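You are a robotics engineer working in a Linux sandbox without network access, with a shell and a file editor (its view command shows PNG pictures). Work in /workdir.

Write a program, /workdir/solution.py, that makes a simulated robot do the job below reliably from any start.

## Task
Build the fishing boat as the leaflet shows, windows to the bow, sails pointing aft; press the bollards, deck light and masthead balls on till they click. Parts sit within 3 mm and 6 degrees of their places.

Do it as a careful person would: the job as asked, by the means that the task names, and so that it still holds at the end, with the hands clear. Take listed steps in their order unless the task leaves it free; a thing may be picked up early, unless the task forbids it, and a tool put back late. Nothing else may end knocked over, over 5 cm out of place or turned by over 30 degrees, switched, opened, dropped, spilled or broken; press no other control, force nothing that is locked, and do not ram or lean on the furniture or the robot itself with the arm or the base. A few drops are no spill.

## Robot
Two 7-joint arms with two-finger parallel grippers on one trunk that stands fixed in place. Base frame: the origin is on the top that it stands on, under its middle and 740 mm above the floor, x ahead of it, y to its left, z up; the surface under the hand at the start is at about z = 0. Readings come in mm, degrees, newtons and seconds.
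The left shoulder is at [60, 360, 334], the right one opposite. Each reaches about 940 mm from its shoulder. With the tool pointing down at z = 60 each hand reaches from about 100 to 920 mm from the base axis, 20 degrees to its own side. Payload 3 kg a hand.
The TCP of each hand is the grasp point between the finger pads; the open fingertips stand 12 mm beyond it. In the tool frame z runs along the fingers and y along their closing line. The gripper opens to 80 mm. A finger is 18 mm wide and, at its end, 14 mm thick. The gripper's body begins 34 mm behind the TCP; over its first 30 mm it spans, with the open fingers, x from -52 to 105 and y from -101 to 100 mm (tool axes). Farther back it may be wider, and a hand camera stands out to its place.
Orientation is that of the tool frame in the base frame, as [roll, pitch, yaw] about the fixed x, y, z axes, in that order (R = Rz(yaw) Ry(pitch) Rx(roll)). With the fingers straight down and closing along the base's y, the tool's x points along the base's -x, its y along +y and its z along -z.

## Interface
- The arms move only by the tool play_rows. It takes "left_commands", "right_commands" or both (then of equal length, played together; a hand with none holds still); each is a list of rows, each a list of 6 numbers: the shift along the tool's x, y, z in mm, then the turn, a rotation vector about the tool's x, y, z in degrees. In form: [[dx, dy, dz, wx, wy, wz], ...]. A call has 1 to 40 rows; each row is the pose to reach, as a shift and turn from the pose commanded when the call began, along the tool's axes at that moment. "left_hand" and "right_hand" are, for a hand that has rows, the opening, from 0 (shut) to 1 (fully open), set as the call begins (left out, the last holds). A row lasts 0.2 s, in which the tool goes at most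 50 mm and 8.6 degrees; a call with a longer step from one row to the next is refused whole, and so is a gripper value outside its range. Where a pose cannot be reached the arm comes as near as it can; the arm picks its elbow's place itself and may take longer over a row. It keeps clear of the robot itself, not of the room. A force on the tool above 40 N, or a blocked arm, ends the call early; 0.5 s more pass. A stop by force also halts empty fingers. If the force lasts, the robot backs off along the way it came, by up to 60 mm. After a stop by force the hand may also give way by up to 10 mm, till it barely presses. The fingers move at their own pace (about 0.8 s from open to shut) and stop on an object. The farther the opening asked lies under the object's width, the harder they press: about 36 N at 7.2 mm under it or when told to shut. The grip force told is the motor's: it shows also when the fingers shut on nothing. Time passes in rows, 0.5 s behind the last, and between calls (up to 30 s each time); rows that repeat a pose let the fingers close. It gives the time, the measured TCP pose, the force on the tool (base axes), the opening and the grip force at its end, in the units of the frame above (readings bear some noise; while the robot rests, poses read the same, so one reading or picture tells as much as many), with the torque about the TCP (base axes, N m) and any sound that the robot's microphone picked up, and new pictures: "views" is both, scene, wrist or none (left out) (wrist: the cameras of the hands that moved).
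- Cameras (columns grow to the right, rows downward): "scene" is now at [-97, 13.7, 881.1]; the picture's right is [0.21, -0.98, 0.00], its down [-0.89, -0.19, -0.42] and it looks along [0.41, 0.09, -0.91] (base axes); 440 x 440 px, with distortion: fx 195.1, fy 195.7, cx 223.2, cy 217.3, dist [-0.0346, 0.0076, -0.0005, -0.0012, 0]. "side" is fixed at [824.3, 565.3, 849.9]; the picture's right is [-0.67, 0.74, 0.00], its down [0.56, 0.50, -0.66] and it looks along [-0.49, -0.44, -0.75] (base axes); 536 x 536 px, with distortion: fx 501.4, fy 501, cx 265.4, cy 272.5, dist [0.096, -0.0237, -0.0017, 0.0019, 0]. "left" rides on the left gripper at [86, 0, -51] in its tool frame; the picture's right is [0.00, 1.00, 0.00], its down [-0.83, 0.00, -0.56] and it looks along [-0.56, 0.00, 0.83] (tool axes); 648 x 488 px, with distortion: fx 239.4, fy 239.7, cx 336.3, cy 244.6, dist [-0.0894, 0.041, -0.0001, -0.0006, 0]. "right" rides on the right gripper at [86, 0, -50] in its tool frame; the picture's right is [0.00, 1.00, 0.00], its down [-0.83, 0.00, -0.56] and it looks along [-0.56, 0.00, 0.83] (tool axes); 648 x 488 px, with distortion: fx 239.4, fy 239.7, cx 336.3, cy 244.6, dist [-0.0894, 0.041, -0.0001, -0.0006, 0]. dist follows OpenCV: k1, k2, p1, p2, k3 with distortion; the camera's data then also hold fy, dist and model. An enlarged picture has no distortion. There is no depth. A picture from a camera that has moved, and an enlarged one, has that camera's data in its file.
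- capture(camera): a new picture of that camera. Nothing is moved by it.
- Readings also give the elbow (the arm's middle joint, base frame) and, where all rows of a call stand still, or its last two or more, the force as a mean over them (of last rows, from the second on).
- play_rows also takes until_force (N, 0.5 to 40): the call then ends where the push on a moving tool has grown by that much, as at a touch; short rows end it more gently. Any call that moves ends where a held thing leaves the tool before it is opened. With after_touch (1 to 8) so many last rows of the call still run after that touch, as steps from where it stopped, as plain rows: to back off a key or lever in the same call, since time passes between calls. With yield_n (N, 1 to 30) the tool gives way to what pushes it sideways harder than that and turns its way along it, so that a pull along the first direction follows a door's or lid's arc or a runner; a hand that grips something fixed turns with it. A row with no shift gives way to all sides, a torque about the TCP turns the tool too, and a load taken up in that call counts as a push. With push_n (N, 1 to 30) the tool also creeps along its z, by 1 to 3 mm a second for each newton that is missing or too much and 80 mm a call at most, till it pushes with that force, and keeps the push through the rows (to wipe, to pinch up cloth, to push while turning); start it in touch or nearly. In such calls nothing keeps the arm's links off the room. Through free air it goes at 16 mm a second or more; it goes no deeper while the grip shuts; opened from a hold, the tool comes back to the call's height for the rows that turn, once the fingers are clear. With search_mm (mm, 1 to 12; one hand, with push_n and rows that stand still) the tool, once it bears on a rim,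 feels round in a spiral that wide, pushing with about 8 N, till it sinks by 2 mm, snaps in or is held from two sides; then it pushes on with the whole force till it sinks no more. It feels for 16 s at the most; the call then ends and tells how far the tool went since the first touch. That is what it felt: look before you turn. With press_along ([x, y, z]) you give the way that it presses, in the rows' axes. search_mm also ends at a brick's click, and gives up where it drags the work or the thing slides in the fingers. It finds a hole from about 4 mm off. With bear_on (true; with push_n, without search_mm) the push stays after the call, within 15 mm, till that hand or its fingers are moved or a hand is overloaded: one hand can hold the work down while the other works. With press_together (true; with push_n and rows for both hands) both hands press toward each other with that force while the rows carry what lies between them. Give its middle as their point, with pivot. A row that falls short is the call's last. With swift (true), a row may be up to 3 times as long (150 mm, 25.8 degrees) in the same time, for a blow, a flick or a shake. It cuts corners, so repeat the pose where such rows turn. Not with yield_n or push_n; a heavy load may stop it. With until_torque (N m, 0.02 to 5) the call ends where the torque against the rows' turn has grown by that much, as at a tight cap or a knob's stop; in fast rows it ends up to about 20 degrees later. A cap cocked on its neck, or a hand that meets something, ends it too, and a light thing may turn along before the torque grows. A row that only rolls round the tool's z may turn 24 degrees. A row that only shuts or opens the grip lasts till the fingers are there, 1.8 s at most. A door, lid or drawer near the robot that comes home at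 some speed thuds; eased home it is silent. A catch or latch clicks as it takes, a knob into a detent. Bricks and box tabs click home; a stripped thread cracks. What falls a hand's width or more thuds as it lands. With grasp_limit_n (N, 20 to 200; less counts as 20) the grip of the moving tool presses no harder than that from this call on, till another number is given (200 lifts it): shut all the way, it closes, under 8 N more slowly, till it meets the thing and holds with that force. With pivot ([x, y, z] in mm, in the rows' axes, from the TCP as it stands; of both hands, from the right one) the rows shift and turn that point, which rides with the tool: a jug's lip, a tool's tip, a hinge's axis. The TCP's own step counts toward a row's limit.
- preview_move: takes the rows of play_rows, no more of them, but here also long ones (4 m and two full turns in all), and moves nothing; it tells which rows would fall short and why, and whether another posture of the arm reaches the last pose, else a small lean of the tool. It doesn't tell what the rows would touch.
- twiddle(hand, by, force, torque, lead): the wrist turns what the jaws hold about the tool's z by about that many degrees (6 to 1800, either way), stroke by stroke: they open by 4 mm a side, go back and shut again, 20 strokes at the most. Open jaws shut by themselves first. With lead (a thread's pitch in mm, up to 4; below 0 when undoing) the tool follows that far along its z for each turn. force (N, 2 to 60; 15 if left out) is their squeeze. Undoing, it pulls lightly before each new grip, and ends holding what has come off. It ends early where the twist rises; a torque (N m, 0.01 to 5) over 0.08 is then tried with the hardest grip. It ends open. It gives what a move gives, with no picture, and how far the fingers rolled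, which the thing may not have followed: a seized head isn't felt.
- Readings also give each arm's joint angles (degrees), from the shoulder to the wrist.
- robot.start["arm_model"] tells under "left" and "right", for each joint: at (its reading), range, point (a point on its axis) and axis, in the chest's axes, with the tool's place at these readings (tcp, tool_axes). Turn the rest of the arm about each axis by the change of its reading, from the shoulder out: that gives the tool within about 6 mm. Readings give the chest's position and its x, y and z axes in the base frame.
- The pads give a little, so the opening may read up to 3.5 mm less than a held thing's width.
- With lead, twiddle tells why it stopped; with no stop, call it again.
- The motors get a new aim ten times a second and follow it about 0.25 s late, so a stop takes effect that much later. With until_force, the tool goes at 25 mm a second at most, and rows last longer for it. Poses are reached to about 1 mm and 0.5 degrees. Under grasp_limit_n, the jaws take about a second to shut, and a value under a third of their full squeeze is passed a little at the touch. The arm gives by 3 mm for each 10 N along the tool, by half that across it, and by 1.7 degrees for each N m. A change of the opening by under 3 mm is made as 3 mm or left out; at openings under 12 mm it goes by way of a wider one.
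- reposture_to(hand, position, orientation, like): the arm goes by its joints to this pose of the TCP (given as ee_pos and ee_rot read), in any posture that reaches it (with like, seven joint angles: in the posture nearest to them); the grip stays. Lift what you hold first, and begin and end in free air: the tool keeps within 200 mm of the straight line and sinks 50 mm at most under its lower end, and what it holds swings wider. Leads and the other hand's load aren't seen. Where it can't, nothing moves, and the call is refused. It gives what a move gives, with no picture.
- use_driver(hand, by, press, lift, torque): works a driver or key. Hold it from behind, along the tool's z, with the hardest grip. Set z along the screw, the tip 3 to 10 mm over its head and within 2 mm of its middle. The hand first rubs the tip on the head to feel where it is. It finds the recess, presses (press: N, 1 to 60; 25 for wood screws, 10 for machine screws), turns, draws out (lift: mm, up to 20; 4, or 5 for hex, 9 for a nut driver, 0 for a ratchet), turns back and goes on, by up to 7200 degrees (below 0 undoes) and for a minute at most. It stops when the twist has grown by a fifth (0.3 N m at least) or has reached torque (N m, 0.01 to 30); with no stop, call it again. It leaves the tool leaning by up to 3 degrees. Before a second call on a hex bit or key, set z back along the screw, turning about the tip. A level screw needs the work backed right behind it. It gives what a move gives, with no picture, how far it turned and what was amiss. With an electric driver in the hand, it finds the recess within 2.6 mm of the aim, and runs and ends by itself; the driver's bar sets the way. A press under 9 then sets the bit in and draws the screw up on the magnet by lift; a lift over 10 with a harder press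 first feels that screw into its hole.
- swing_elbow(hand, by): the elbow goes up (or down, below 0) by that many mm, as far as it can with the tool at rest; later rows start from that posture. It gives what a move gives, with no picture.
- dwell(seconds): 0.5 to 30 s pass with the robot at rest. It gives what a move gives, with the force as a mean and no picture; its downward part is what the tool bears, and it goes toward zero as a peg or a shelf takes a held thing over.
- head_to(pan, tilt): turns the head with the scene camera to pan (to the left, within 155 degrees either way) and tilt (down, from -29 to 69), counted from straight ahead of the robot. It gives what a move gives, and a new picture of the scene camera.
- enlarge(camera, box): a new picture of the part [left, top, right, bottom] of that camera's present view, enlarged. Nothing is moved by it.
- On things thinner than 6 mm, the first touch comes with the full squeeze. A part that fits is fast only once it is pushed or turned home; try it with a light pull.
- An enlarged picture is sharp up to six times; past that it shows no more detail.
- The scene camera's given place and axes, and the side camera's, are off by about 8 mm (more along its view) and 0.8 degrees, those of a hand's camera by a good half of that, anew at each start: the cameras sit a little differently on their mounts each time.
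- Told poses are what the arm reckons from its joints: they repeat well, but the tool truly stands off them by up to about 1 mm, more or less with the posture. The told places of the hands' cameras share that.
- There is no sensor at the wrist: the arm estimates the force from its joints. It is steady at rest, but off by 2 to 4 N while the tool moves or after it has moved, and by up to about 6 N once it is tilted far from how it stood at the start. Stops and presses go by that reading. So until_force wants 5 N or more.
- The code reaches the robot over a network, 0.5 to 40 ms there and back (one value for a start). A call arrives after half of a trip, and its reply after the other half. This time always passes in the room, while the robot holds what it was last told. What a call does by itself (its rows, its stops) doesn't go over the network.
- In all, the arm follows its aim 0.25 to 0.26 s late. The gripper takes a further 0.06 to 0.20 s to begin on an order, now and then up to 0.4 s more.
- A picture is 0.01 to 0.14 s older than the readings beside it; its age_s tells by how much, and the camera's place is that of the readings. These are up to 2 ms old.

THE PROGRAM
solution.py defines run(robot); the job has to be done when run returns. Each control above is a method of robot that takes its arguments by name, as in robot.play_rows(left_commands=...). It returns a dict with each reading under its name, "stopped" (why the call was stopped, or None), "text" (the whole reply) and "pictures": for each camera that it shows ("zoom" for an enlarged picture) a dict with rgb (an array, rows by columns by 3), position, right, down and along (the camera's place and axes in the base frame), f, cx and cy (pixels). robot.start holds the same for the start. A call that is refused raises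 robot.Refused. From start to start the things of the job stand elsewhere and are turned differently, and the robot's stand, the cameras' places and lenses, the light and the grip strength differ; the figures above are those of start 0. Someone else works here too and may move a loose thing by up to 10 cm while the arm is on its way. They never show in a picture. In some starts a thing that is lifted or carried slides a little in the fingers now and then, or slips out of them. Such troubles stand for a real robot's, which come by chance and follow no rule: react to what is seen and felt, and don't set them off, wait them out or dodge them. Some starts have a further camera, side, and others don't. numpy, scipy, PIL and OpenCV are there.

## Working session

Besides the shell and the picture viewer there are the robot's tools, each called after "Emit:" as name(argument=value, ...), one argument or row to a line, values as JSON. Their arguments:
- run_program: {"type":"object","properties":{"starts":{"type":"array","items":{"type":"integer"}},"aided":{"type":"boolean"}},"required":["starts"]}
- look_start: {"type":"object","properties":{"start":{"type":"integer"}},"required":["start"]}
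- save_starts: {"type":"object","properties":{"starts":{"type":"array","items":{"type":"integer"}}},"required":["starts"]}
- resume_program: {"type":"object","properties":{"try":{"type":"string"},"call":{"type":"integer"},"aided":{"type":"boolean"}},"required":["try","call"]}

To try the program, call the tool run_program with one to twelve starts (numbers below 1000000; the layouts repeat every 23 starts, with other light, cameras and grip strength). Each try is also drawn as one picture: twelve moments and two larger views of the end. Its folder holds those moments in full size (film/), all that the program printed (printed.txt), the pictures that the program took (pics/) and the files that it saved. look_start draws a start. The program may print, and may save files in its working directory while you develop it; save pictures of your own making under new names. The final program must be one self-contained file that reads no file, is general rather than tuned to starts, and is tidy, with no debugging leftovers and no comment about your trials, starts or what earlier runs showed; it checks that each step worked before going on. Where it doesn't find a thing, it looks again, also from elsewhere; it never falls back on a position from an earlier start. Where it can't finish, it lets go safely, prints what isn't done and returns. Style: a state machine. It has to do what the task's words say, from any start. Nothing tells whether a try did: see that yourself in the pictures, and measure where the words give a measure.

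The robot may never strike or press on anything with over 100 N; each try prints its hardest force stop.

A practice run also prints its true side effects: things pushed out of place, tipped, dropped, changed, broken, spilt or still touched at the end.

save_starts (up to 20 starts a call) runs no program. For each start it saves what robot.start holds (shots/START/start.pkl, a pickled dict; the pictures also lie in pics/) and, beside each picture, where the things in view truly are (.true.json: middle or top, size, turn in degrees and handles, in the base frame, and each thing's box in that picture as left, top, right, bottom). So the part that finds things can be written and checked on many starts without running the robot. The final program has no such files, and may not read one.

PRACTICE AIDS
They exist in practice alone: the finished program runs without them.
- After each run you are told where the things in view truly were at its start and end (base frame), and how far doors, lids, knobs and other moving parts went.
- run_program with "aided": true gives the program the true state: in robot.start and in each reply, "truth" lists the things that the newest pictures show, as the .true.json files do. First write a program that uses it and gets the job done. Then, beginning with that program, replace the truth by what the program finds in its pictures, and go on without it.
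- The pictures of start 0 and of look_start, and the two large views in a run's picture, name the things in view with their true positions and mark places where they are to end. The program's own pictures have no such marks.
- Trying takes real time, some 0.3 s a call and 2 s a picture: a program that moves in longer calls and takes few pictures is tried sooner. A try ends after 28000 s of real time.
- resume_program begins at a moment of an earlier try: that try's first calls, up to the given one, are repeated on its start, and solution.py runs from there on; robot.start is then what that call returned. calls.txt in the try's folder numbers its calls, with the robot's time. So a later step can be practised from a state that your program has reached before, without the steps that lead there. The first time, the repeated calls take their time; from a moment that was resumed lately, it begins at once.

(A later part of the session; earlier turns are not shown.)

Emit:
run_program(
  starts=[0],
  aided=true,
)

```text
start 0: the program ran to its end; ended at 2 s after 11 calls; force stops 0; side effects: none; picture: runs/003_start0/film.png
truly, at the start (base frame, mm): boat hull middle [285.0, 40.0, 68.0], turned -90.0 degrees; deckhouse middle [132.0, -169.0, 13.0], turned -37.0 degrees; wheelhouse middle [432.0, -172.0, 16.0], turned -67.0 degrees; cabin roof middle [278.0, -305.0, 8.0], turned -59.0 degrees; red side lamp middle [362.0, 593.0, 9.0], turned -5.0 degrees; green side lamp middle [371.0, 528.0, 9.0], turned -174.0 degrees; smokestack middle [400.0, -322.0, 23.0], turned 97.0 degrees; teal fish load middle [105.0, -67.0, 12.0], turned -122.0 degrees; orange fish load middle [537.0, -183.0, 12.0], turned 130.0 degrees; winch drum middle [486.0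, 61.0, 11.0], turned 165.0 degrees; mast middle [474.0, 205.0, 82.0], turned -88.0 degrees; orange sail middle [403.0, 239.0, 54.0], turned -88.0 degrees; mast middle [469.0, 355.0, 82.0], turned -88.0 degrees; white sail middle [399.0, 342.0, 48.0], turned -88.0 degrees; mast collar middle [390.0, 416.0, 8.0], turned -80.0 degrees; deck light middle [410.0, -94.0, 8.0], turned 17.0 degrees
truly, at the end (base frame, mm): boat hull middle [285.0, 40.0, 68.0], turned -90.0 degrees; deckhouse middle [132.0, -169.0, 13.0], turned -37.0 degrees; wheelhouse middle [432.0, -172.0, 16.0], turned -67.0 degrees; cabin roof middle [278.0, -305.0, 8.0], turned -59.0 degrees; red side lamp middle [362.0, 593.0, 9.0], turned -5.0 degrees; green side lamp middle [371.0, 528.0, 9.0], turned -174.0 degrees; smokestack middle [400.0, -322.0, 23.0], turned 97.0 degrees; teal fish load middle [105.0, -67.0, 12.0], turned -122.0 degrees; orange fish load middle [537.0, -183.0, 12.0], turned 130.0 degrees; winch drum middle [486.0, 61.0, 11.0], turned 165.0 degrees; mast middle [474.0, 205.0, 82.0], turned -88.0 degrees; orange sail middle [403.0, 239.0, 54.0], turned -88.0 degrees; mast middle [469.0, 355.0, 82.0], turned -88.0 degrees; white sail middle [399.0, 342.0, 48.0], turned -88.0 degrees; mast collar middle [390.0, 416.0, 8.0], turned -80.0 degrees; deck light middle [410.0, -94.0, 8.0], turned 17.0 degrees
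['Refused', '__class__', '__copy__', '__deepcopy__', '__delattr__', '__dict__', '__dir__', '__doc__', '__eq__', '__firstlineno__', '__format__', '__ge__', '__getattr__', '__getattribute__', '__getstate__', '__gt__', '__hash__', '__init__', '__init_subclass__', '__le__', '__lt__', '__module__', '__ne__', '__new__', '__reduce__', '__reduce_ex__', '__repr__', '__setattr__', '__sizeof__', '__static_attributes__', '__str__', '__subclasshook__', '__weakref__', '_answer', '_n', 'start']
1.67 times; it has an f, cx and cy of its own
{'position': array([397.6,  23.2, 382.5]), 'right': array([-1.e-03,  1.e+00, -1.e-04]), 'down': array([8.266e-01, 8.000e-04, 5.628e-01]), 'along': array([ 5.628e-01,  6.000e-04, -8.266e-01]), 'f': 400.0, 'cx': 185.3, 'cy': 147.2, 'age_s': 0.046} (488, 648, 3)
time: 1.6
left_ee_pos: [421.4, 557.5, 345.2]
left_ee_rot: [-180.0, 0.0, -180.0]
left_ft_force: [0.0, 0.1, 0.0]
left_torque: [-0.01, 0.01, 0.01]
left_grip_width: 80.0
left_grip_force: 0.0
left_joint angles: [-27.9, -24.4, -0.7, 141.8, -0.3, 62.5, -28.4]
left_elbow: [11.1, 335.0, 655.9]
right_ee_pos: [384.1, 123.8, 331.9]
right_ee_rot: [-179.9, 0.1, -180.0]
right_ft_force: [-0.1, 1.9, 2.1]
right_torque: [-0.18, -0.03, -0.19]
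right_grip_width: 80.0
right_grip_force: 0.0
right_joint angles: [44.9, 6.1, 11.7, 111.0, -1.5, 63.1, 57.2]
right_elbow: [128.9, -267.8, 640.0]
right joints allow a turn about the tool's z of: [60.0, -260.0]
chest position: [0.2, -0.0, 334.1]
chest axes: [[1.0, 0.0, 0.0], [0.0, 1.0, 0.0], [0.0, 0.0, 1.0]]
head pan, tilt: [12.3, 65.4]
dict_keys(['stopped', 'text', 'time', 'left_ee_pos', 'left_ee_rot', 'left_ft_force', 'left_torque', 'left_grip_width', 'left_grip_force', 'left_joint angles', 'left_elbow', 'right_ee_pos', 'right_ee_rot', 'right_ft_force', 'right_torque', 'right_grip_width', 'right_grip_force', 'right_joint angles', 'right_elbow', "right joints allow a turn about the tool's z of", 'chest position', 'chest axes', 'head pan, tilt', 'truth', 'pictures'])
```

```bash
cd /workdir; ls -R runs/003_start0 | head -80; cat runs/003_start0/calls.txt
```

```text
runs/003_start0:
calls.txt
film
film.png
pics
printed.txt
solution.py

runs/003_start0/film:
00_0s.png
01_0s.png
02_0s.png
03_0s.png
04_0s.png
05_0s.png
06_2s.png
07_2s.png
08_2s.png
09_2s.png
10_2s.png
11_2s.png

runs/003_start0/pics:
000_left.json
000_left.png
000_right.json
000_right.png
000_scene.json
000_scene.png
000_side.json
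000_side.png
001_zoom.json
001_zoom.png
002_right.json
002_right.png
003_zoom.json
003_zoom.png
004_zoom.json
004_zoom.png
005_zoom.json
005_zoom.png
006_zoom.json
006_zoom.png
007_zoom.json
007_zoom.png
008_zoom.json
008_zoom.png
009_zoom.json
009_zoom.png
010_zoom.json
010_zoom.png
011_zoom.json
011_zoom.png
1 0.1 s enlarge
2 1.6 s play_rows
3 1.7 s enlarge
4 1.7 s enlarge
5 1.8 s enlarge
6 1.8 s enlarge
7 1.8 s enlarge
8 1.9 s enlarge
9 1.9 s enlarge
10 2.0 s enlarge
11 2.0 s enlarge
```

```bash
cd /workdir; python3 mont.py v/a.png 3 1 runs/003_start0/pics/{003,006,009,004,007,010,005,008,011}_zoom.png; python3 -c "
import cv2
i=cv2.imread('v/a.png'); cv2.imwrite('v/a.png',i[::-1,::-1])"
```

```text
(no output)
```

View /workdir/v/a.png

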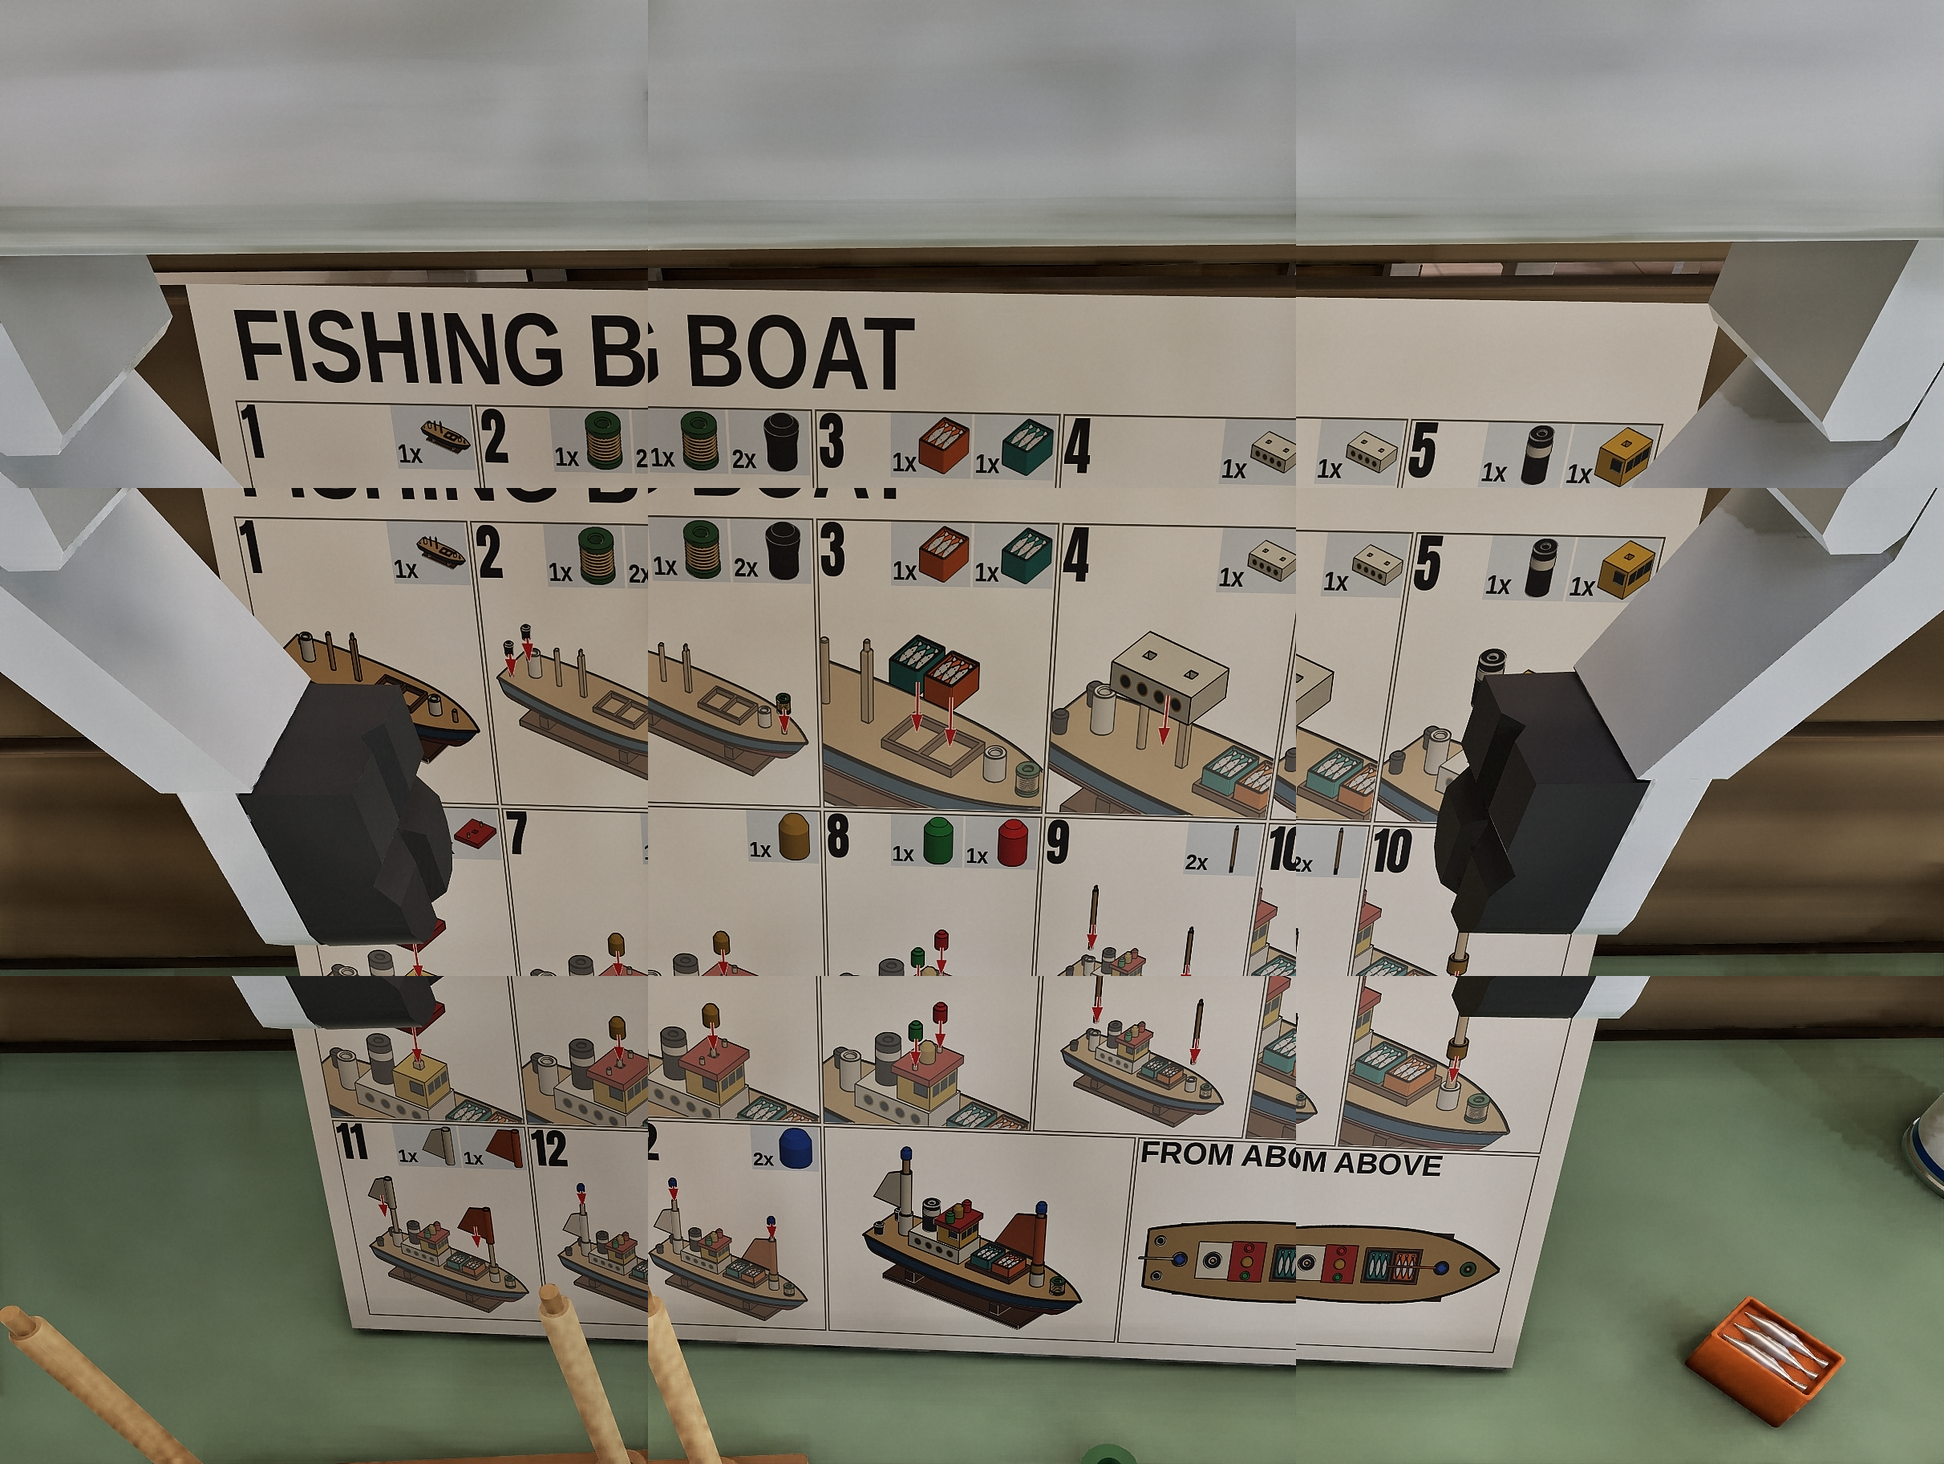

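```bash
cd /workdir; python3 - <<'E'
import json,pickle
for s in list(range(12,25))+[46]:
    t=json.load(open(f'shots/{s}/pics/000_scene.true.json'))
    d=pickle.load(open(f'shots/{s}/start.pkl','rb'))
    print(s, d['left_ee_pos'], d['right_ee_pos'], d['right_ee_rot'], list(d['pictures']))
    print('   ', '; '.join(f"{x['name'][:9]} {int(x['centre'][0])},{int(x['centre'][1])} y{x['yaw']:.0f}"+(f" t{x['tilt']}" if x['tilt']>2 else '') for x in t['things']))
import glob
names={}
for f in glob.glob('shots/*/pics/*.true.json'):
    for x in json.load(open(f))['things']:
        names.setdefault(x['name'],set()).add((tuple(x['size']),x['tilt'],tuple(x['foot_top_z'])))
for k,v in names.items(): print(k,v)
E
python3 mont.py v/a.png 4 1 $(for i in 12 13 14 15 16 17 18 19 20 21 22 23; do echo shots/$i/pics/000_scene.png; done)
```

```text
12 [599.1, 306.6, 362.3] [604.6, -203.0, 354.8] [180.0, 0.0, -180.0] ['scene', 'right', 'left', 'side']
    boat hull 295,3 y-88; deckhouse 48,-111 y36; wheelhous 335,-375 y155; cabin roo 175,-126 y85; red side  95,75 y-39; green sid 167,157 y-86; smokestac 463,-114 y-26; teal fish 173,-277 y-47; orange fi 361,-279 y-16; winch dru 412,-342 y153; mast 461,268 y-114; orange sa 411,330 y-114; mast 522,405 y-114; white sai 453,425 y-114; mast coll 277,297 y-173; deck ligh 216,-397 y-89 t90
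13 [499.4, 240.9, 361.9] [585.9, -166.2, 277.5] [-180.0, 0.0, -180.0] ['scene', 'right', 'left', 'side']
    boat hull 285,-10 y-90; deckhouse 273,-457 y-104; wheelhous 388,-214 y-150; cabin roo 399,-114 y87; red side  114,-28 y122; green sid 221,343 y119; smokestac 423,-290 y166; teal fish 235,-312 y-103; orange fi 492,-184 y180; winch dru 58,-113 y-57; mast 456,275 y-101; orange sa 395,324 y-101; mast 485,422 y-101; white sai 414,425 y-101; mast coll 166,128 y-72; deck ligh 126,-98 y5 t90
14 [562.6, 367.1, 276.3] [597.9, -173.2, 294.8] [-180.0, 0.0, -180.0] ['scene', 'right', 'left', 'side']
    boat hull 278,78 y91; deckhouse 142,-100 y151; wheelhous 143,-235 y135; cabin roo 108,106 y20; red side  385,103 y-5; green sid 472,308 y-137; smokestac 385,-42 y3; teal fish 299,-388 y144; orange fi 354,-160 y-59; winch dru 470,-132 y-129; mast 363,346 y-68; orange sa 285,353 y-68; mast 307,485 y-68; white sai 246,449 y-68; mast coll 117,225 y-17; deck ligh 401,28 y89 t90
15 [507.5, 312.1, 296.3] [546.3, -138.9, 302.3] [-180.0, 0.0, 180.0] ['scene', 'right', 'left', 'side']
    boat hull 268,93 y-96; deckhouse 209,-266 y116; wheelhous 225,-166 y-6; cabin roo 315,-393 y175; red side  378,45 y-175; green sid 263,454 y68; smokestac 72,-52 y-66; teal fish 475,-65 y-49; orange fi 410,-222 y-121; winch dru 445,78 y164; mast 481,364 y-106; orange sa 423,417 y-106; mast 521,508 y-106; white sai 451,517 y-106; mast coll 152,146 y5; deck ligh 63,-109 y172 t90
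16 [466.5, 322.4, 308.0] [602.6, -187.8, 296.0] [-180.0, 0.0, -180.0] ['scene', 'right', 'left', 'side']
    boat hull 285,-10 y-90; deckhouse 162,-125 y55; wheelhous 251,-278 y153; cabin roo 417,-86 y146; red side  428,150 y-115; green sid 577,330 y85; smokestac 296,-417 y-30; teal fish 426,46 y162; orange fi 393,-356 y-139; winch dru 507,-44 y-124; mast 348,286 y-113; orange sa 298,346 y-113; mast 407,424 y-113; white sai 338,442 y-113; mast coll 145,10 y-126; deck ligh 185,-471 y38 t90
17 [461.2, 299.7, 360.5] [527.1, -161.0, 357.7] [-180.0, 0.1, -180.0] ['scene', 'right', 'left', 'side']
    boat hull 234,77 y-87; deckhouse 256,-187 y27; wheelhous 355,-150 y59; cabin roo 268,-446 y-150; red side  348,67 y-176; green sid 139,-4 y-133; smokestac 437,-340 y142; teal fish 73,-149 y-7; orange fi 277,-345 y110; winch dru 110,-92 y39; mast 273,314 y-105; orange sa 214,366 y-105; mast 311,459 y-105; white sai 240,467 y-105; mast coll 400,447 y-39; deck ligh 432,-218 y39 t90
18 [436.3, 450.5, 345.7] [562.7, 49.7, 329.5] [-179.9, 0.1, -180.0] ['scene', 'right', 'left', 'side']
    boat hull 195,75 y62; deckhouse 479,-138 y93; wheelhous 439,-321 y87; cabin roo 444,-417 y73; red side  366,126 y80; green sid 391,237 y-151; smokestac 151,-152 y-17; teal fish 97,-201 y-13; orange fi 229,-230 y102; winch dru 632,-158 y164; mast 339,328 y-80; orange sa 264,351 y-80; mast 314,476 y-80; white sai 247,454 y-80; mast coll 528,348 y-134; deck ligh 303,-499 y-166 t90
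19 [590.7, 366.3, 360.0] [597.9, -40.7, 307.1] [-180.0, 0.0, 180.0] ['scene', 'right', 'left', 'side']
    boat hull 285,-11 y-90; deckhouse 143,10 y59; wheelhous 218,-324 y-24; cabin roo 341,-454 y-81; red side  305,451 y92; green sid 571,376 y127; smokestac 460,-133 y-24; teal fish 524,-416 y36; orange fi 379,-271 y-17; winch dru 389,-338 y111; mast 485,270 y-81; orange sa 410,295 y-81; mast 462,418 y-81; white sai 394,398 y-81; deck ligh 278,-235 y64 t90; bollard 387,-80 y-175
20 [613.9, 325.5, 311.1] [576.6, -190.9, 296.0] [-180.0, 0.0, -180.0] ['scene', 'right', 'left', 'side']
    boat hull 256,-40 y-95; deckhouse 136,-500 y-59; wheelhous 244,-491 y20; cabin roo 513,-248 y-16; red side  375,143 y167; green sid 584,345 y-1; smokestac 239,-286 y-13; teal fish 407,33 y-107; orange fi 417,-123 y-85; winch dru 578,-301 y3; mast 368,242 y-102; orange sa 307,291 y-102; mast 398,389 y-102; white sai 328,393 y-102; mast coll 454,196 y92; deck ligh 535,-361 y-172 t90
21 [501.8, 321.2, 321.9] [570.4, -88.2, 286.4] [-180.0, 0.0, 180.0] ['scene', 'right', 'left', 'side']
    boat hull 285,-10 y-90; deckhouse 324,-380 y140; wheelhous 155,-133 y-6; cabin roo 188,-298 y-132; red side  182,188 y84; green sid 254,422 y134; smokestac 377,-106 y-129; teal fish 459,52 y-166; orange fi 605,-228 y-40; winch dru 310,-244 y-105; mast 390,233 y-117; orange sa 345,298 y-117; mast 460,366 y-117; white sai 393,390 y-117; mast coll 206,262 y87; deck ligh 195,-186 y57 t90
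22 [630.2, 93.7, 284.8] [539.7, -289.5, 282.5] [-180.0, 0.0, 180.0] ['scene', 'right', 'left', 'side']
    boat hull 170,-77 y-74; deckhouse 252,-377 y10; wheelhous 102,-562 y-66; cabin roo 422,-417 y-26; red side  307,-107 y53; green sid 379,32 y27; smokestac 314,-500 y-139; teal fish 461,-294 y-94; orange fi 531,-365 y147; winch dru 367,-12 y152; mast 456,174 y-94; orange sa 389,214 y-94; mast 466,323 y-94; white sai 396,318 y-94; deck ligh 235,-533 y133 t90; bollard 396,-116 y-80
23 [430.2, 494.6, 330.9] [485.0, -16.2, 344.0] [180.0, 0.0, -180.0] ['scene', 'right', 'left', 'side']
    boat hull 285,39 y-90; deckhouse 132,-169 y-37; wheelhous 432,-172 y-67; cabin roo 278,-305 y-59; red side  362,593 y-5; green sid 371,528 y-174; smokestac 400,-322 y97; teal fish 105,-67 y-122; orange fi 537,-184 y130; winch dru 486,61 y165; mast 474,205 y-88; orange sa 403,239 y-88; mast 469,355 y-88; white sai 399,342 y-88; mast coll 390,415 y-80; deck ligh 410,-95 y17 t90
24 [516.8, 429.2, 273.8] [576.6, -5.5, 348.4] [179.9, 0.1, -179.9] ['scene', 'right', 'left', 'side']
    boat hull 330,69 y89; deckhouse 82,-149 y102; wheelhous 243,-348 y153; cabin roo 130,91 y-104; red side  494,340 y6; green sid 539,441 y-77; smokestac 441,-44 y-34; teal fish 455,-293 y68; orange fi 494,33 y107; winch dru 374,-221 y99; mast 436,346 y-89; orange sa 366,381 y-89; mast 434,496 y-89; white sai 364,485 y-89; mast coll 472,247 y25; deck ligh 445,-214 y-63 t90
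46 [489.7, 460.5, 307.4] [569.5, 77.1, 316.4] [180.0, 0.0, 180.0] ['scene', 'right', 'left', 'side']
    boat hull 285,40 y-90; deckhouse 132,-169 y-37; wheelhous 432,-172 y-67; cabin roo 278,-305 y-59; red side  362,593 y-5; green sid 371,528 y-174; smokestac 400,-322 y97; teal fish 105,-67 y-122; orange fi 537,-183 y130; winch dru 486,61 y165; mast 474,205 y-88; orange sa 403,239 y-88; mast 469,355 y-88; white sai 399,342 y-88; mast coll 390,416 y-80; deck ligh 410,-94 y17 t90
boat hull {((365.0, 115.0, 136.0), 0, (0.0, 136.0))}
deckhouse {((90.0, 54.0, 26.0), 0, (0.0, 26.0))}
wheelhouse {((40.0, 46.0, 32.0), 0, (0.0, 32.0))}
cabin roof {((46.0, 58.0, 15.0), 0, (0.0, 15.0))}
red side lamp {((13.0, 13.0, 17.0), 0, (0.0, 17.0))}
green side lamp {((13.0, 13.0, 17.0), 0, (0.0, 17.0))}
smokestack {((25.0, 25.0, 46.0), 0, (0.0, 46.0))}
teal fish load {((32.0, 44.0, 24.0), 0, (0.0, 24.0))}
orange fish load {((32.0, 44.0, 24.0), 0, (0.0, 24.0))}
winch drum {((22.0, 22.0, 22.0), 0, (0.0, 22.0))}
mast {((10.0, 10.0, 140.0), 0, (12.0, 152.0))}
orange sail {((86.0, 16.0, 85.0), 1, (11.0, 97.0))}
white sail {((64.0, 16.0, 72.0), 1, (11.0, 84.0))}
mast collar {((19.0, 19.0, 16.0), 0, (0.0, 16.0))}
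deck light {((16.0, 16.0, 20.0), 90, (0.0, 16.0))}
bollard {((15.0, 15.0, 18.0), 0, (0.0, 18.0))}
```

View /workdir/v/a.png

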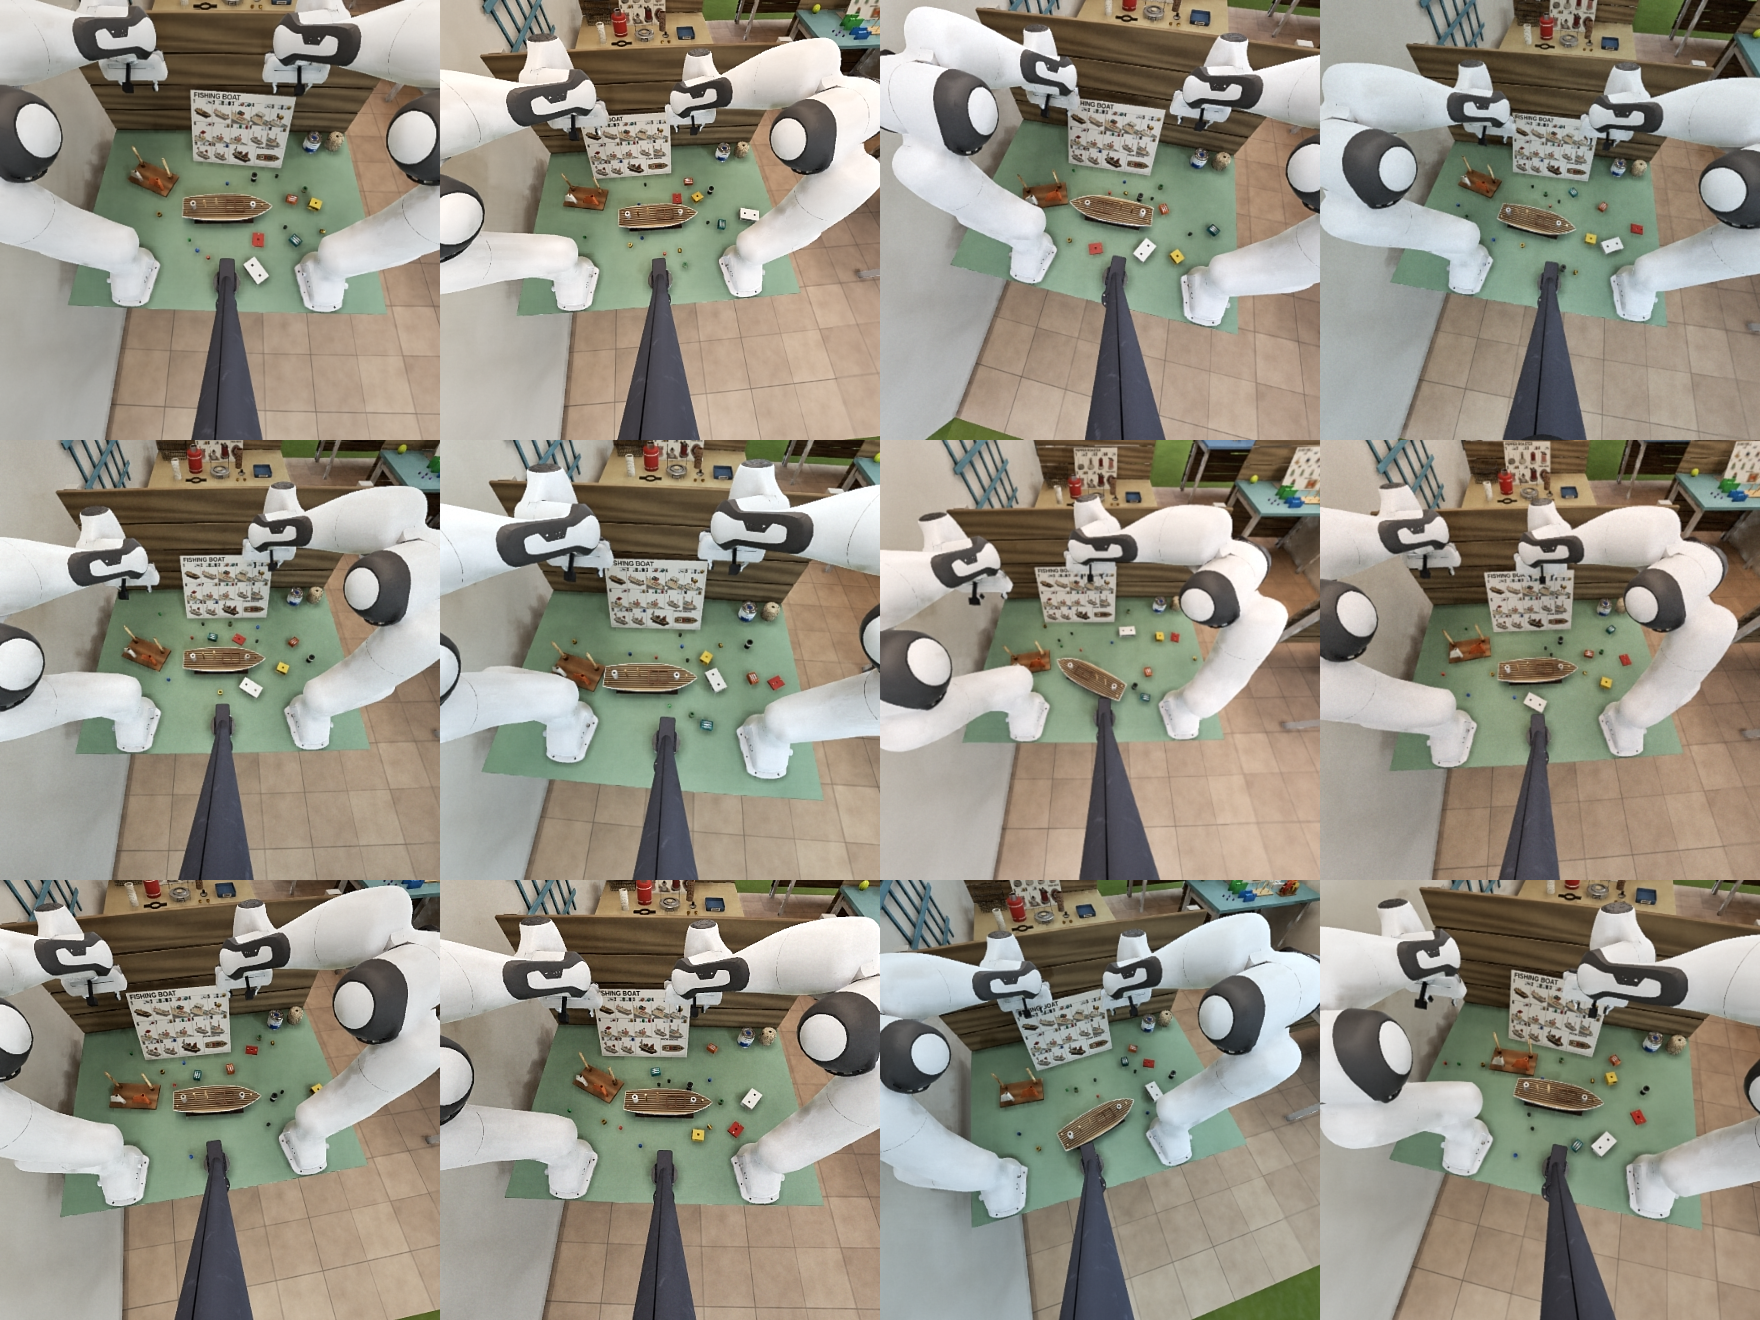

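View /workdir/runs/003_start0/film.png

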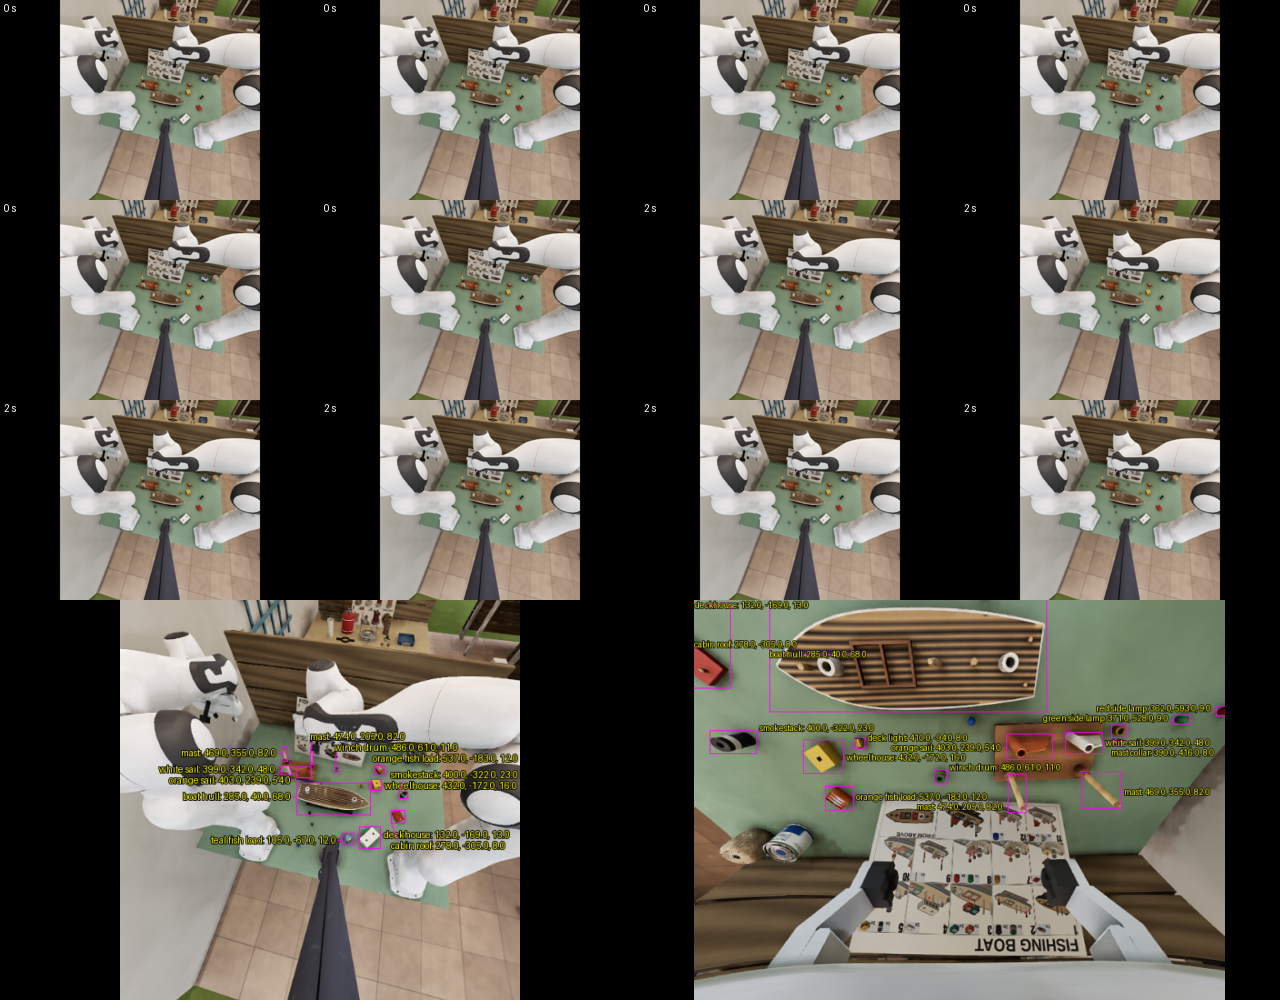

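```bash
mkdir -p /workdir/dev; cd /workdir; cat > dev/x_lib.py <<'E'
import numpy as np, cv2, json, pickle
from scipy.spatial.transform import Rotation as Rot
def unit(v): v=np.asarray(v,float); return v/np.linalg.norm(v)
def Rz(a): return Rot.from_euler('z',a,degrees=True).as_matrix()
def Ry(a): return Rot.from_euler('y',a,degrees=True).as_matrix()
def Rx(a): return Rot.from_euler('x',a,degrees=True).as_matrix()
DOWN=np.diag([-1.,1.,-1.])
def ori(yaw,tilt=0): return Rz(yaw)@DOWN@Ry(tilt)
class X:
    def __init__(s,robot):
        s.robot=robot; s.r=robot.start; s.n=0; s.log=[]
    def pose(s,h):
        return np.array(s.r[h+'_ee_pos']), Rot.from_euler('xyz',s.r[h+'_ee_rot'],degrees=True).as_matrix()
    def rows(s,h,p,R,step=45,turn=8,hold=0,spin=0):
        p0,R0=s.pose(h)
        d=R0.T@(np.asarray(p,float)-p0); w=Rot.from_matrix(R0.T@R).as_rotvec(degrees=True)
        n=max(1,int(np.ceil(max(np.linalg.norm(d)/step,np.linalg.norm(w)/turn))))
        rows=[list(np.r_[d,w]*k/n) for k in range(1,n+1)]
        return rows+[rows[-1]]*hold
    def play(s,h,rows,grip=None,**k):
        k[h+'_commands']=[[float(v) for v in r] for r in rows]
        if grip is not None: k[h+'_hand']=float(grip/80)
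        s.r=s.robot.play_rows(**k)
        if s.r['stopped']: print('STOP',s.r['stopped'])
        return s.r
    def move(s,h,p,R,step=45,grip=None,hold=1,**k):
        for it in range(3):
            rows=s.rows(h,p,R,step,hold=hold)
            s.play(h,rows[:40],grip,**k)
            if len(rows)<=40: break
        e=s.pose(h)[0]-p
        if np.linalg.norm(e)>1.5: print('short',h,np.round(p),np.round(e,1), s.r['text'][:200])
        return s.r
    def keep(s,name,pic,h=None):
        d=dict(pic); d['state']={k:v for k,v in s.r.items() if k not in('pictures','text','arm_model')}; d['hand']=h
        cv2.imwrite(name+'.png',d.pop('rgb')[:,:,::-1]); pickle.dump(d,open(name+'.pkl','wb'))
    def zoom(s,cam,box,name):
        z=s.robot.enlarge(camera=cam,box=[int(v) for v in box])['pictures']['zoom']; s.keep(name,z,cam); return z
    def cap(s,cam,name):
        z=s.robot.capture(camera=cam)['pictures'][cam]; s.keep(name,z,cam); return z
    def camera(s,h):
        p,R=s.pose(h); st=s.robot.start; c=st['pictures'][h]
        p0=np.array(st[h+'_ee_pos']); R0=Rot.from_euler('xyz',st[h+'_ee_rot'],degrees=True).as_matrix()
        C=np.array([c['right'],c['down'],c['along']]).T
        return p+R@R0.T@(c['position']-p0), R@R0.T@C, c
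    def zoom_at(s,h,P,times,name):
        o,C,c=s.camera(h); q=C.T@(np.asarray(P,float)-o)
        uv,_=cv2.projectPoints(q[None],np.zeros(3),np.zeros(3),np.array([[c['f'],0,c['cx']],[0,c['fy'],c['cy']],[0,0,1]]),np.array(c['dist']))
        u,v=uv.ravel(); w=648/times; hh=488/times
        u=np.clip(u-w/2,0,648-w); v=np.clip(v-hh/2,0,488-hh)
        return s.zoom(h,[u,v,u+w,v+hh],name)
    def aim(s,h,P,yaw,dist,tilt=0,off=0,**k):
        R=ori(yaw,tilt); a=np.radians(34+off)
        t=np.array([86,0,-51.])+dist*np.array([-np.sin(a),0,np.cos(a)])
        return s.move(h,np.asarray(P,float)-R@t,R,**k)
E
cat > dev/x1.py <<'E'
def run(robot):
    x=X(robot); h='right'
    T={t['name']:t for t in robot.start['truth']}
    H=np.array([285,40,0.])
    k=0
    # hull from several sides
    for yaw in (0,-45,-90,-135,-180):
        x.move(h,x.pose(h)[0]*[1,1,0]+[0,0,280],x.pose(h)[1])
        x.aim(h,H+[0,0,70],yaw,260)
        print(x.r['right_joint angles'])
        x.cap(h,f'hull_{k}')
        for j,dy in enumerate((-120,-40,40,130)):
            x.zoom_at(h,H+[0,dy,85],4,f'hull_{k}_{j}')
        k+=1
    x.move(h,[400,-100,280],ori(-90))
    x.move(h,[400,-100,280],ori(0))
    for j,(u,v) in enumerate([(170,300),(420,300)]):
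        x.zoom(h,[u,v,u+108,v+81],f'finger_{j}')
    x.zoom('side',[40,20,340,320],'side0')
    x.move('left',[400,300,300],ori(-90,-45))
    x.cap('left','left0')
    x.zoom_at('left',[400,-100,330],3,'left1')
    x.move(h,[400,-100,280],ori(-90))
    x.zoom_at('left',[400,-100,330],3,'left2')
    x.move('left',[400,450,330],ori(0))
    x.move(h,[400,-100,280],ori(0))
    x.aim(h,[640,130,80],0,330,tilt=0)
    z=x.cap(h,'leaf')
    for j,(u,v) in enumerate([(u,v) for v in (150,225) for u in (200,290,380)]):
        x.zoom(h,[u,v,u+108,v+81],f'leaf_{j}')
E
cat dev/x_lib.py dev/x1.py > solution.py
```

```text
(no output)
```

Emit:
run_program(
  starts=[0],
  aided=true,
)

```text
start 0: the program ran to its end; ended at 36 s after 55 calls; force stops 0; side effects: none; picture: runs/004_start0/film.png
truly, at the start (base frame, mm): boat hull middle [285.0, 40.0, 68.0], turned -90.0 degrees; deckhouse middle [132.0, -169.0, 13.0], turned -37.0 degrees; wheelhouse middle [432.0, -172.0, 16.0], turned -67.0 degrees; cabin roof middle [278.0, -305.0, 8.0], turned -59.0 degrees; red side lamp middle [362.0, 593.0, 9.0], turned -5.0 degrees; green side lamp middle [371.0, 528.0, 9.0], turned -174.0 degrees; smokestack middle [400.0, -322.0, 23.0], turned 97.0 degrees; teal fish load middle [105.0, -67.0, 12.0], turned -122.0 degrees; orange fish load middle [537.0, -183.0, 12.0], turned 130.0 degrees; winch drum middle [486.0, 61.0, 11.0], turned 165.0 degrees; mast middle [474.0, 205.0, 82.0], turned -88.0 degrees; orange sail middle [403.0, 239.0, 54.0], turned -88.0 degrees; mast middle [469.0, 355.0, 82.0], turned -88.0 degrees; white sail middle [399.0, 342.0, 48.0], turned -88.0 degrees; mast collar middle [390.0, 416.0, 8.0], turned -80.0 degrees;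 deck light middle [410.0, -94.0, 8.0], turned 17.0 degrees
truly, at the end (base frame, mm): boat hull middle [285.0, 40.0, 68.0], turned -90.0 degrees; deckhouse middle [132.0, -169.0, 13.0], turned -37.0 degrees; wheelhouse middle [432.0, -172.0, 16.0], turned -67.0 degrees; cabin roof middle [278.0, -305.0, 8.0], turned -59.0 degrees; red side lamp middle [362.0, 593.0, 9.0], turned -5.0 degrees; green side lamp middle [371.0, 528.0, 9.0], turned -174.0 degrees; smokestack middle [400.0, -322.0, 23.0], turned 97.0 degrees; teal fish load middle [105.0, -67.0, 12.0], turned -122.0 degrees; orange fish load middle [537.0, -183.0, 12.0], turned 130.0 degrees; winch drum middle [486.0, 61.0, 11.0], turned 165.0 degrees; mast middle [474.0, 205.0, 82.0], turned -88.0 degrees; orange sail middle [403.0, 239.0, 54.0], turned -88.0 degrees; mast middle [469.0, 355.0, 82.0], turned -88.0 degrees; white sail middle [399.0, 342.0, 48.0], turned -88.0 degrees; mast collar middle [390.0, 416.0, 8.0], turned -80.0 degrees; deck light middle [410.0, -94.0, 8.0], turned 17.0 degrees
[48.6, -12.0, 19.1, 147.3, 5.5, 44.2, 63.4]
[42.3, -4.2, 25.2, 138.8, 2.4, 45.2, 110.7]
[-31.2, -44.2, 88.5, 128.9, 51.0, 64.1, 118.8]
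short right [327.  82. 235.] [-38.2  16.   41.3] time: 12.4
left_ee_pos: [421.5, 557.6, 345.2]
left_ee_rot: [-180.0, 0.1, -180.0]
left_ft_force: [0.1, 0.2, 0.8]
left_torque: [-0.18, -0.05, 0.05]
left_grip_width: 80.0
left_grip_force: 0.0
left_joint 
[-30.9, -54.0, 81.1, 125.7, 55.7, 76.0, 118.7]
short right [344.  40. 235.] [-55.6  58.1  45.4] time: 14.3
left_ee_pos: [421.5, 557.6, 345.2]
left_ee_rot: [-180.0, 0.1, -179.9]
left_ft_force: [0.1, 0.2, 0.8]
left_torque: [-0.19, -0.05, 0.06]
left_grip_width: 80.0
left_grip_force: 0.0
left_joint 
[-30.8, -53.9, 80.6, 125.5, 55.3, 76.3, 118.8]
```

```bash
cd /workdir; ls runs/*/ | tail -100 | tr '\n' ' '
```

```text
runs/003_start0/: calls.txt film film.png pics printed.txt solution.py  runs/004_start0/: calls.txt film film.png finger_0.pkl finger_0.png finger_1.pkl finger_1.png hull_0.pkl hull_0.png hull_0_0.pkl hull_0_0.png hull_0_1.pkl hull_0_1.png hull_0_2.pkl hull_0_2.png hull_0_3.pkl hull_0_3.png hull_1.pkl hull_1.png hull_1_0.pkl hull_1_0.png hull_1_1.pkl hull_1_1.png hull_1_2.pkl hull_1_2.png hull_1_3.pkl hull_1_3.png hull_2.pkl hull_2.png hull_2_0.pkl hull_2_0.png hull_2_1.pkl hull_2_1.png hull_2_2.pkl hull_2_2.png hull_2_3.pkl hull_2_3.png hull_3.pkl hull_3.png hull_3_0.pkl hull_3_0.png hull_3_1.pkl hull_3_1.png hull_3_2.pkl hull_3_2.png hull_3_3.pkl hull_3_3.png hull_4.pkl hull_4.png hull_4_0.pkl hull_4_0.png hull_4_1.pkl hull_4_1.png hull_4_2.pkl hull_4_2.png hull_4_3.pkl hull_4_3.png leaf.pkl leaf.png leaf_0.pkl leaf_0.png leaf_1.pkl leaf_1.png leaf_2.pkl leaf_2.png leaf_3.pkl leaf_3.png leaf_4.pkl leaf_4.png leaf_5.pkl leaf_5.png left0.pkl left0.png left1.pkl left1.png left2.pkl left2.png pics printed.txt side0.pkl side0.png solution.py 
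```

```bash
cd /workdir; R=runs/004_start0; python3 mont.py v/a.png 3 1 $R/hull_0.png $R/hull_0_{0,1,2,3}.png $R/hull_2.png;  python3 mont.py v/b.png 3 1 $R/{left0,left1,left2,side0,finger_0,finger_1}.png
```

```text
(no output)
```

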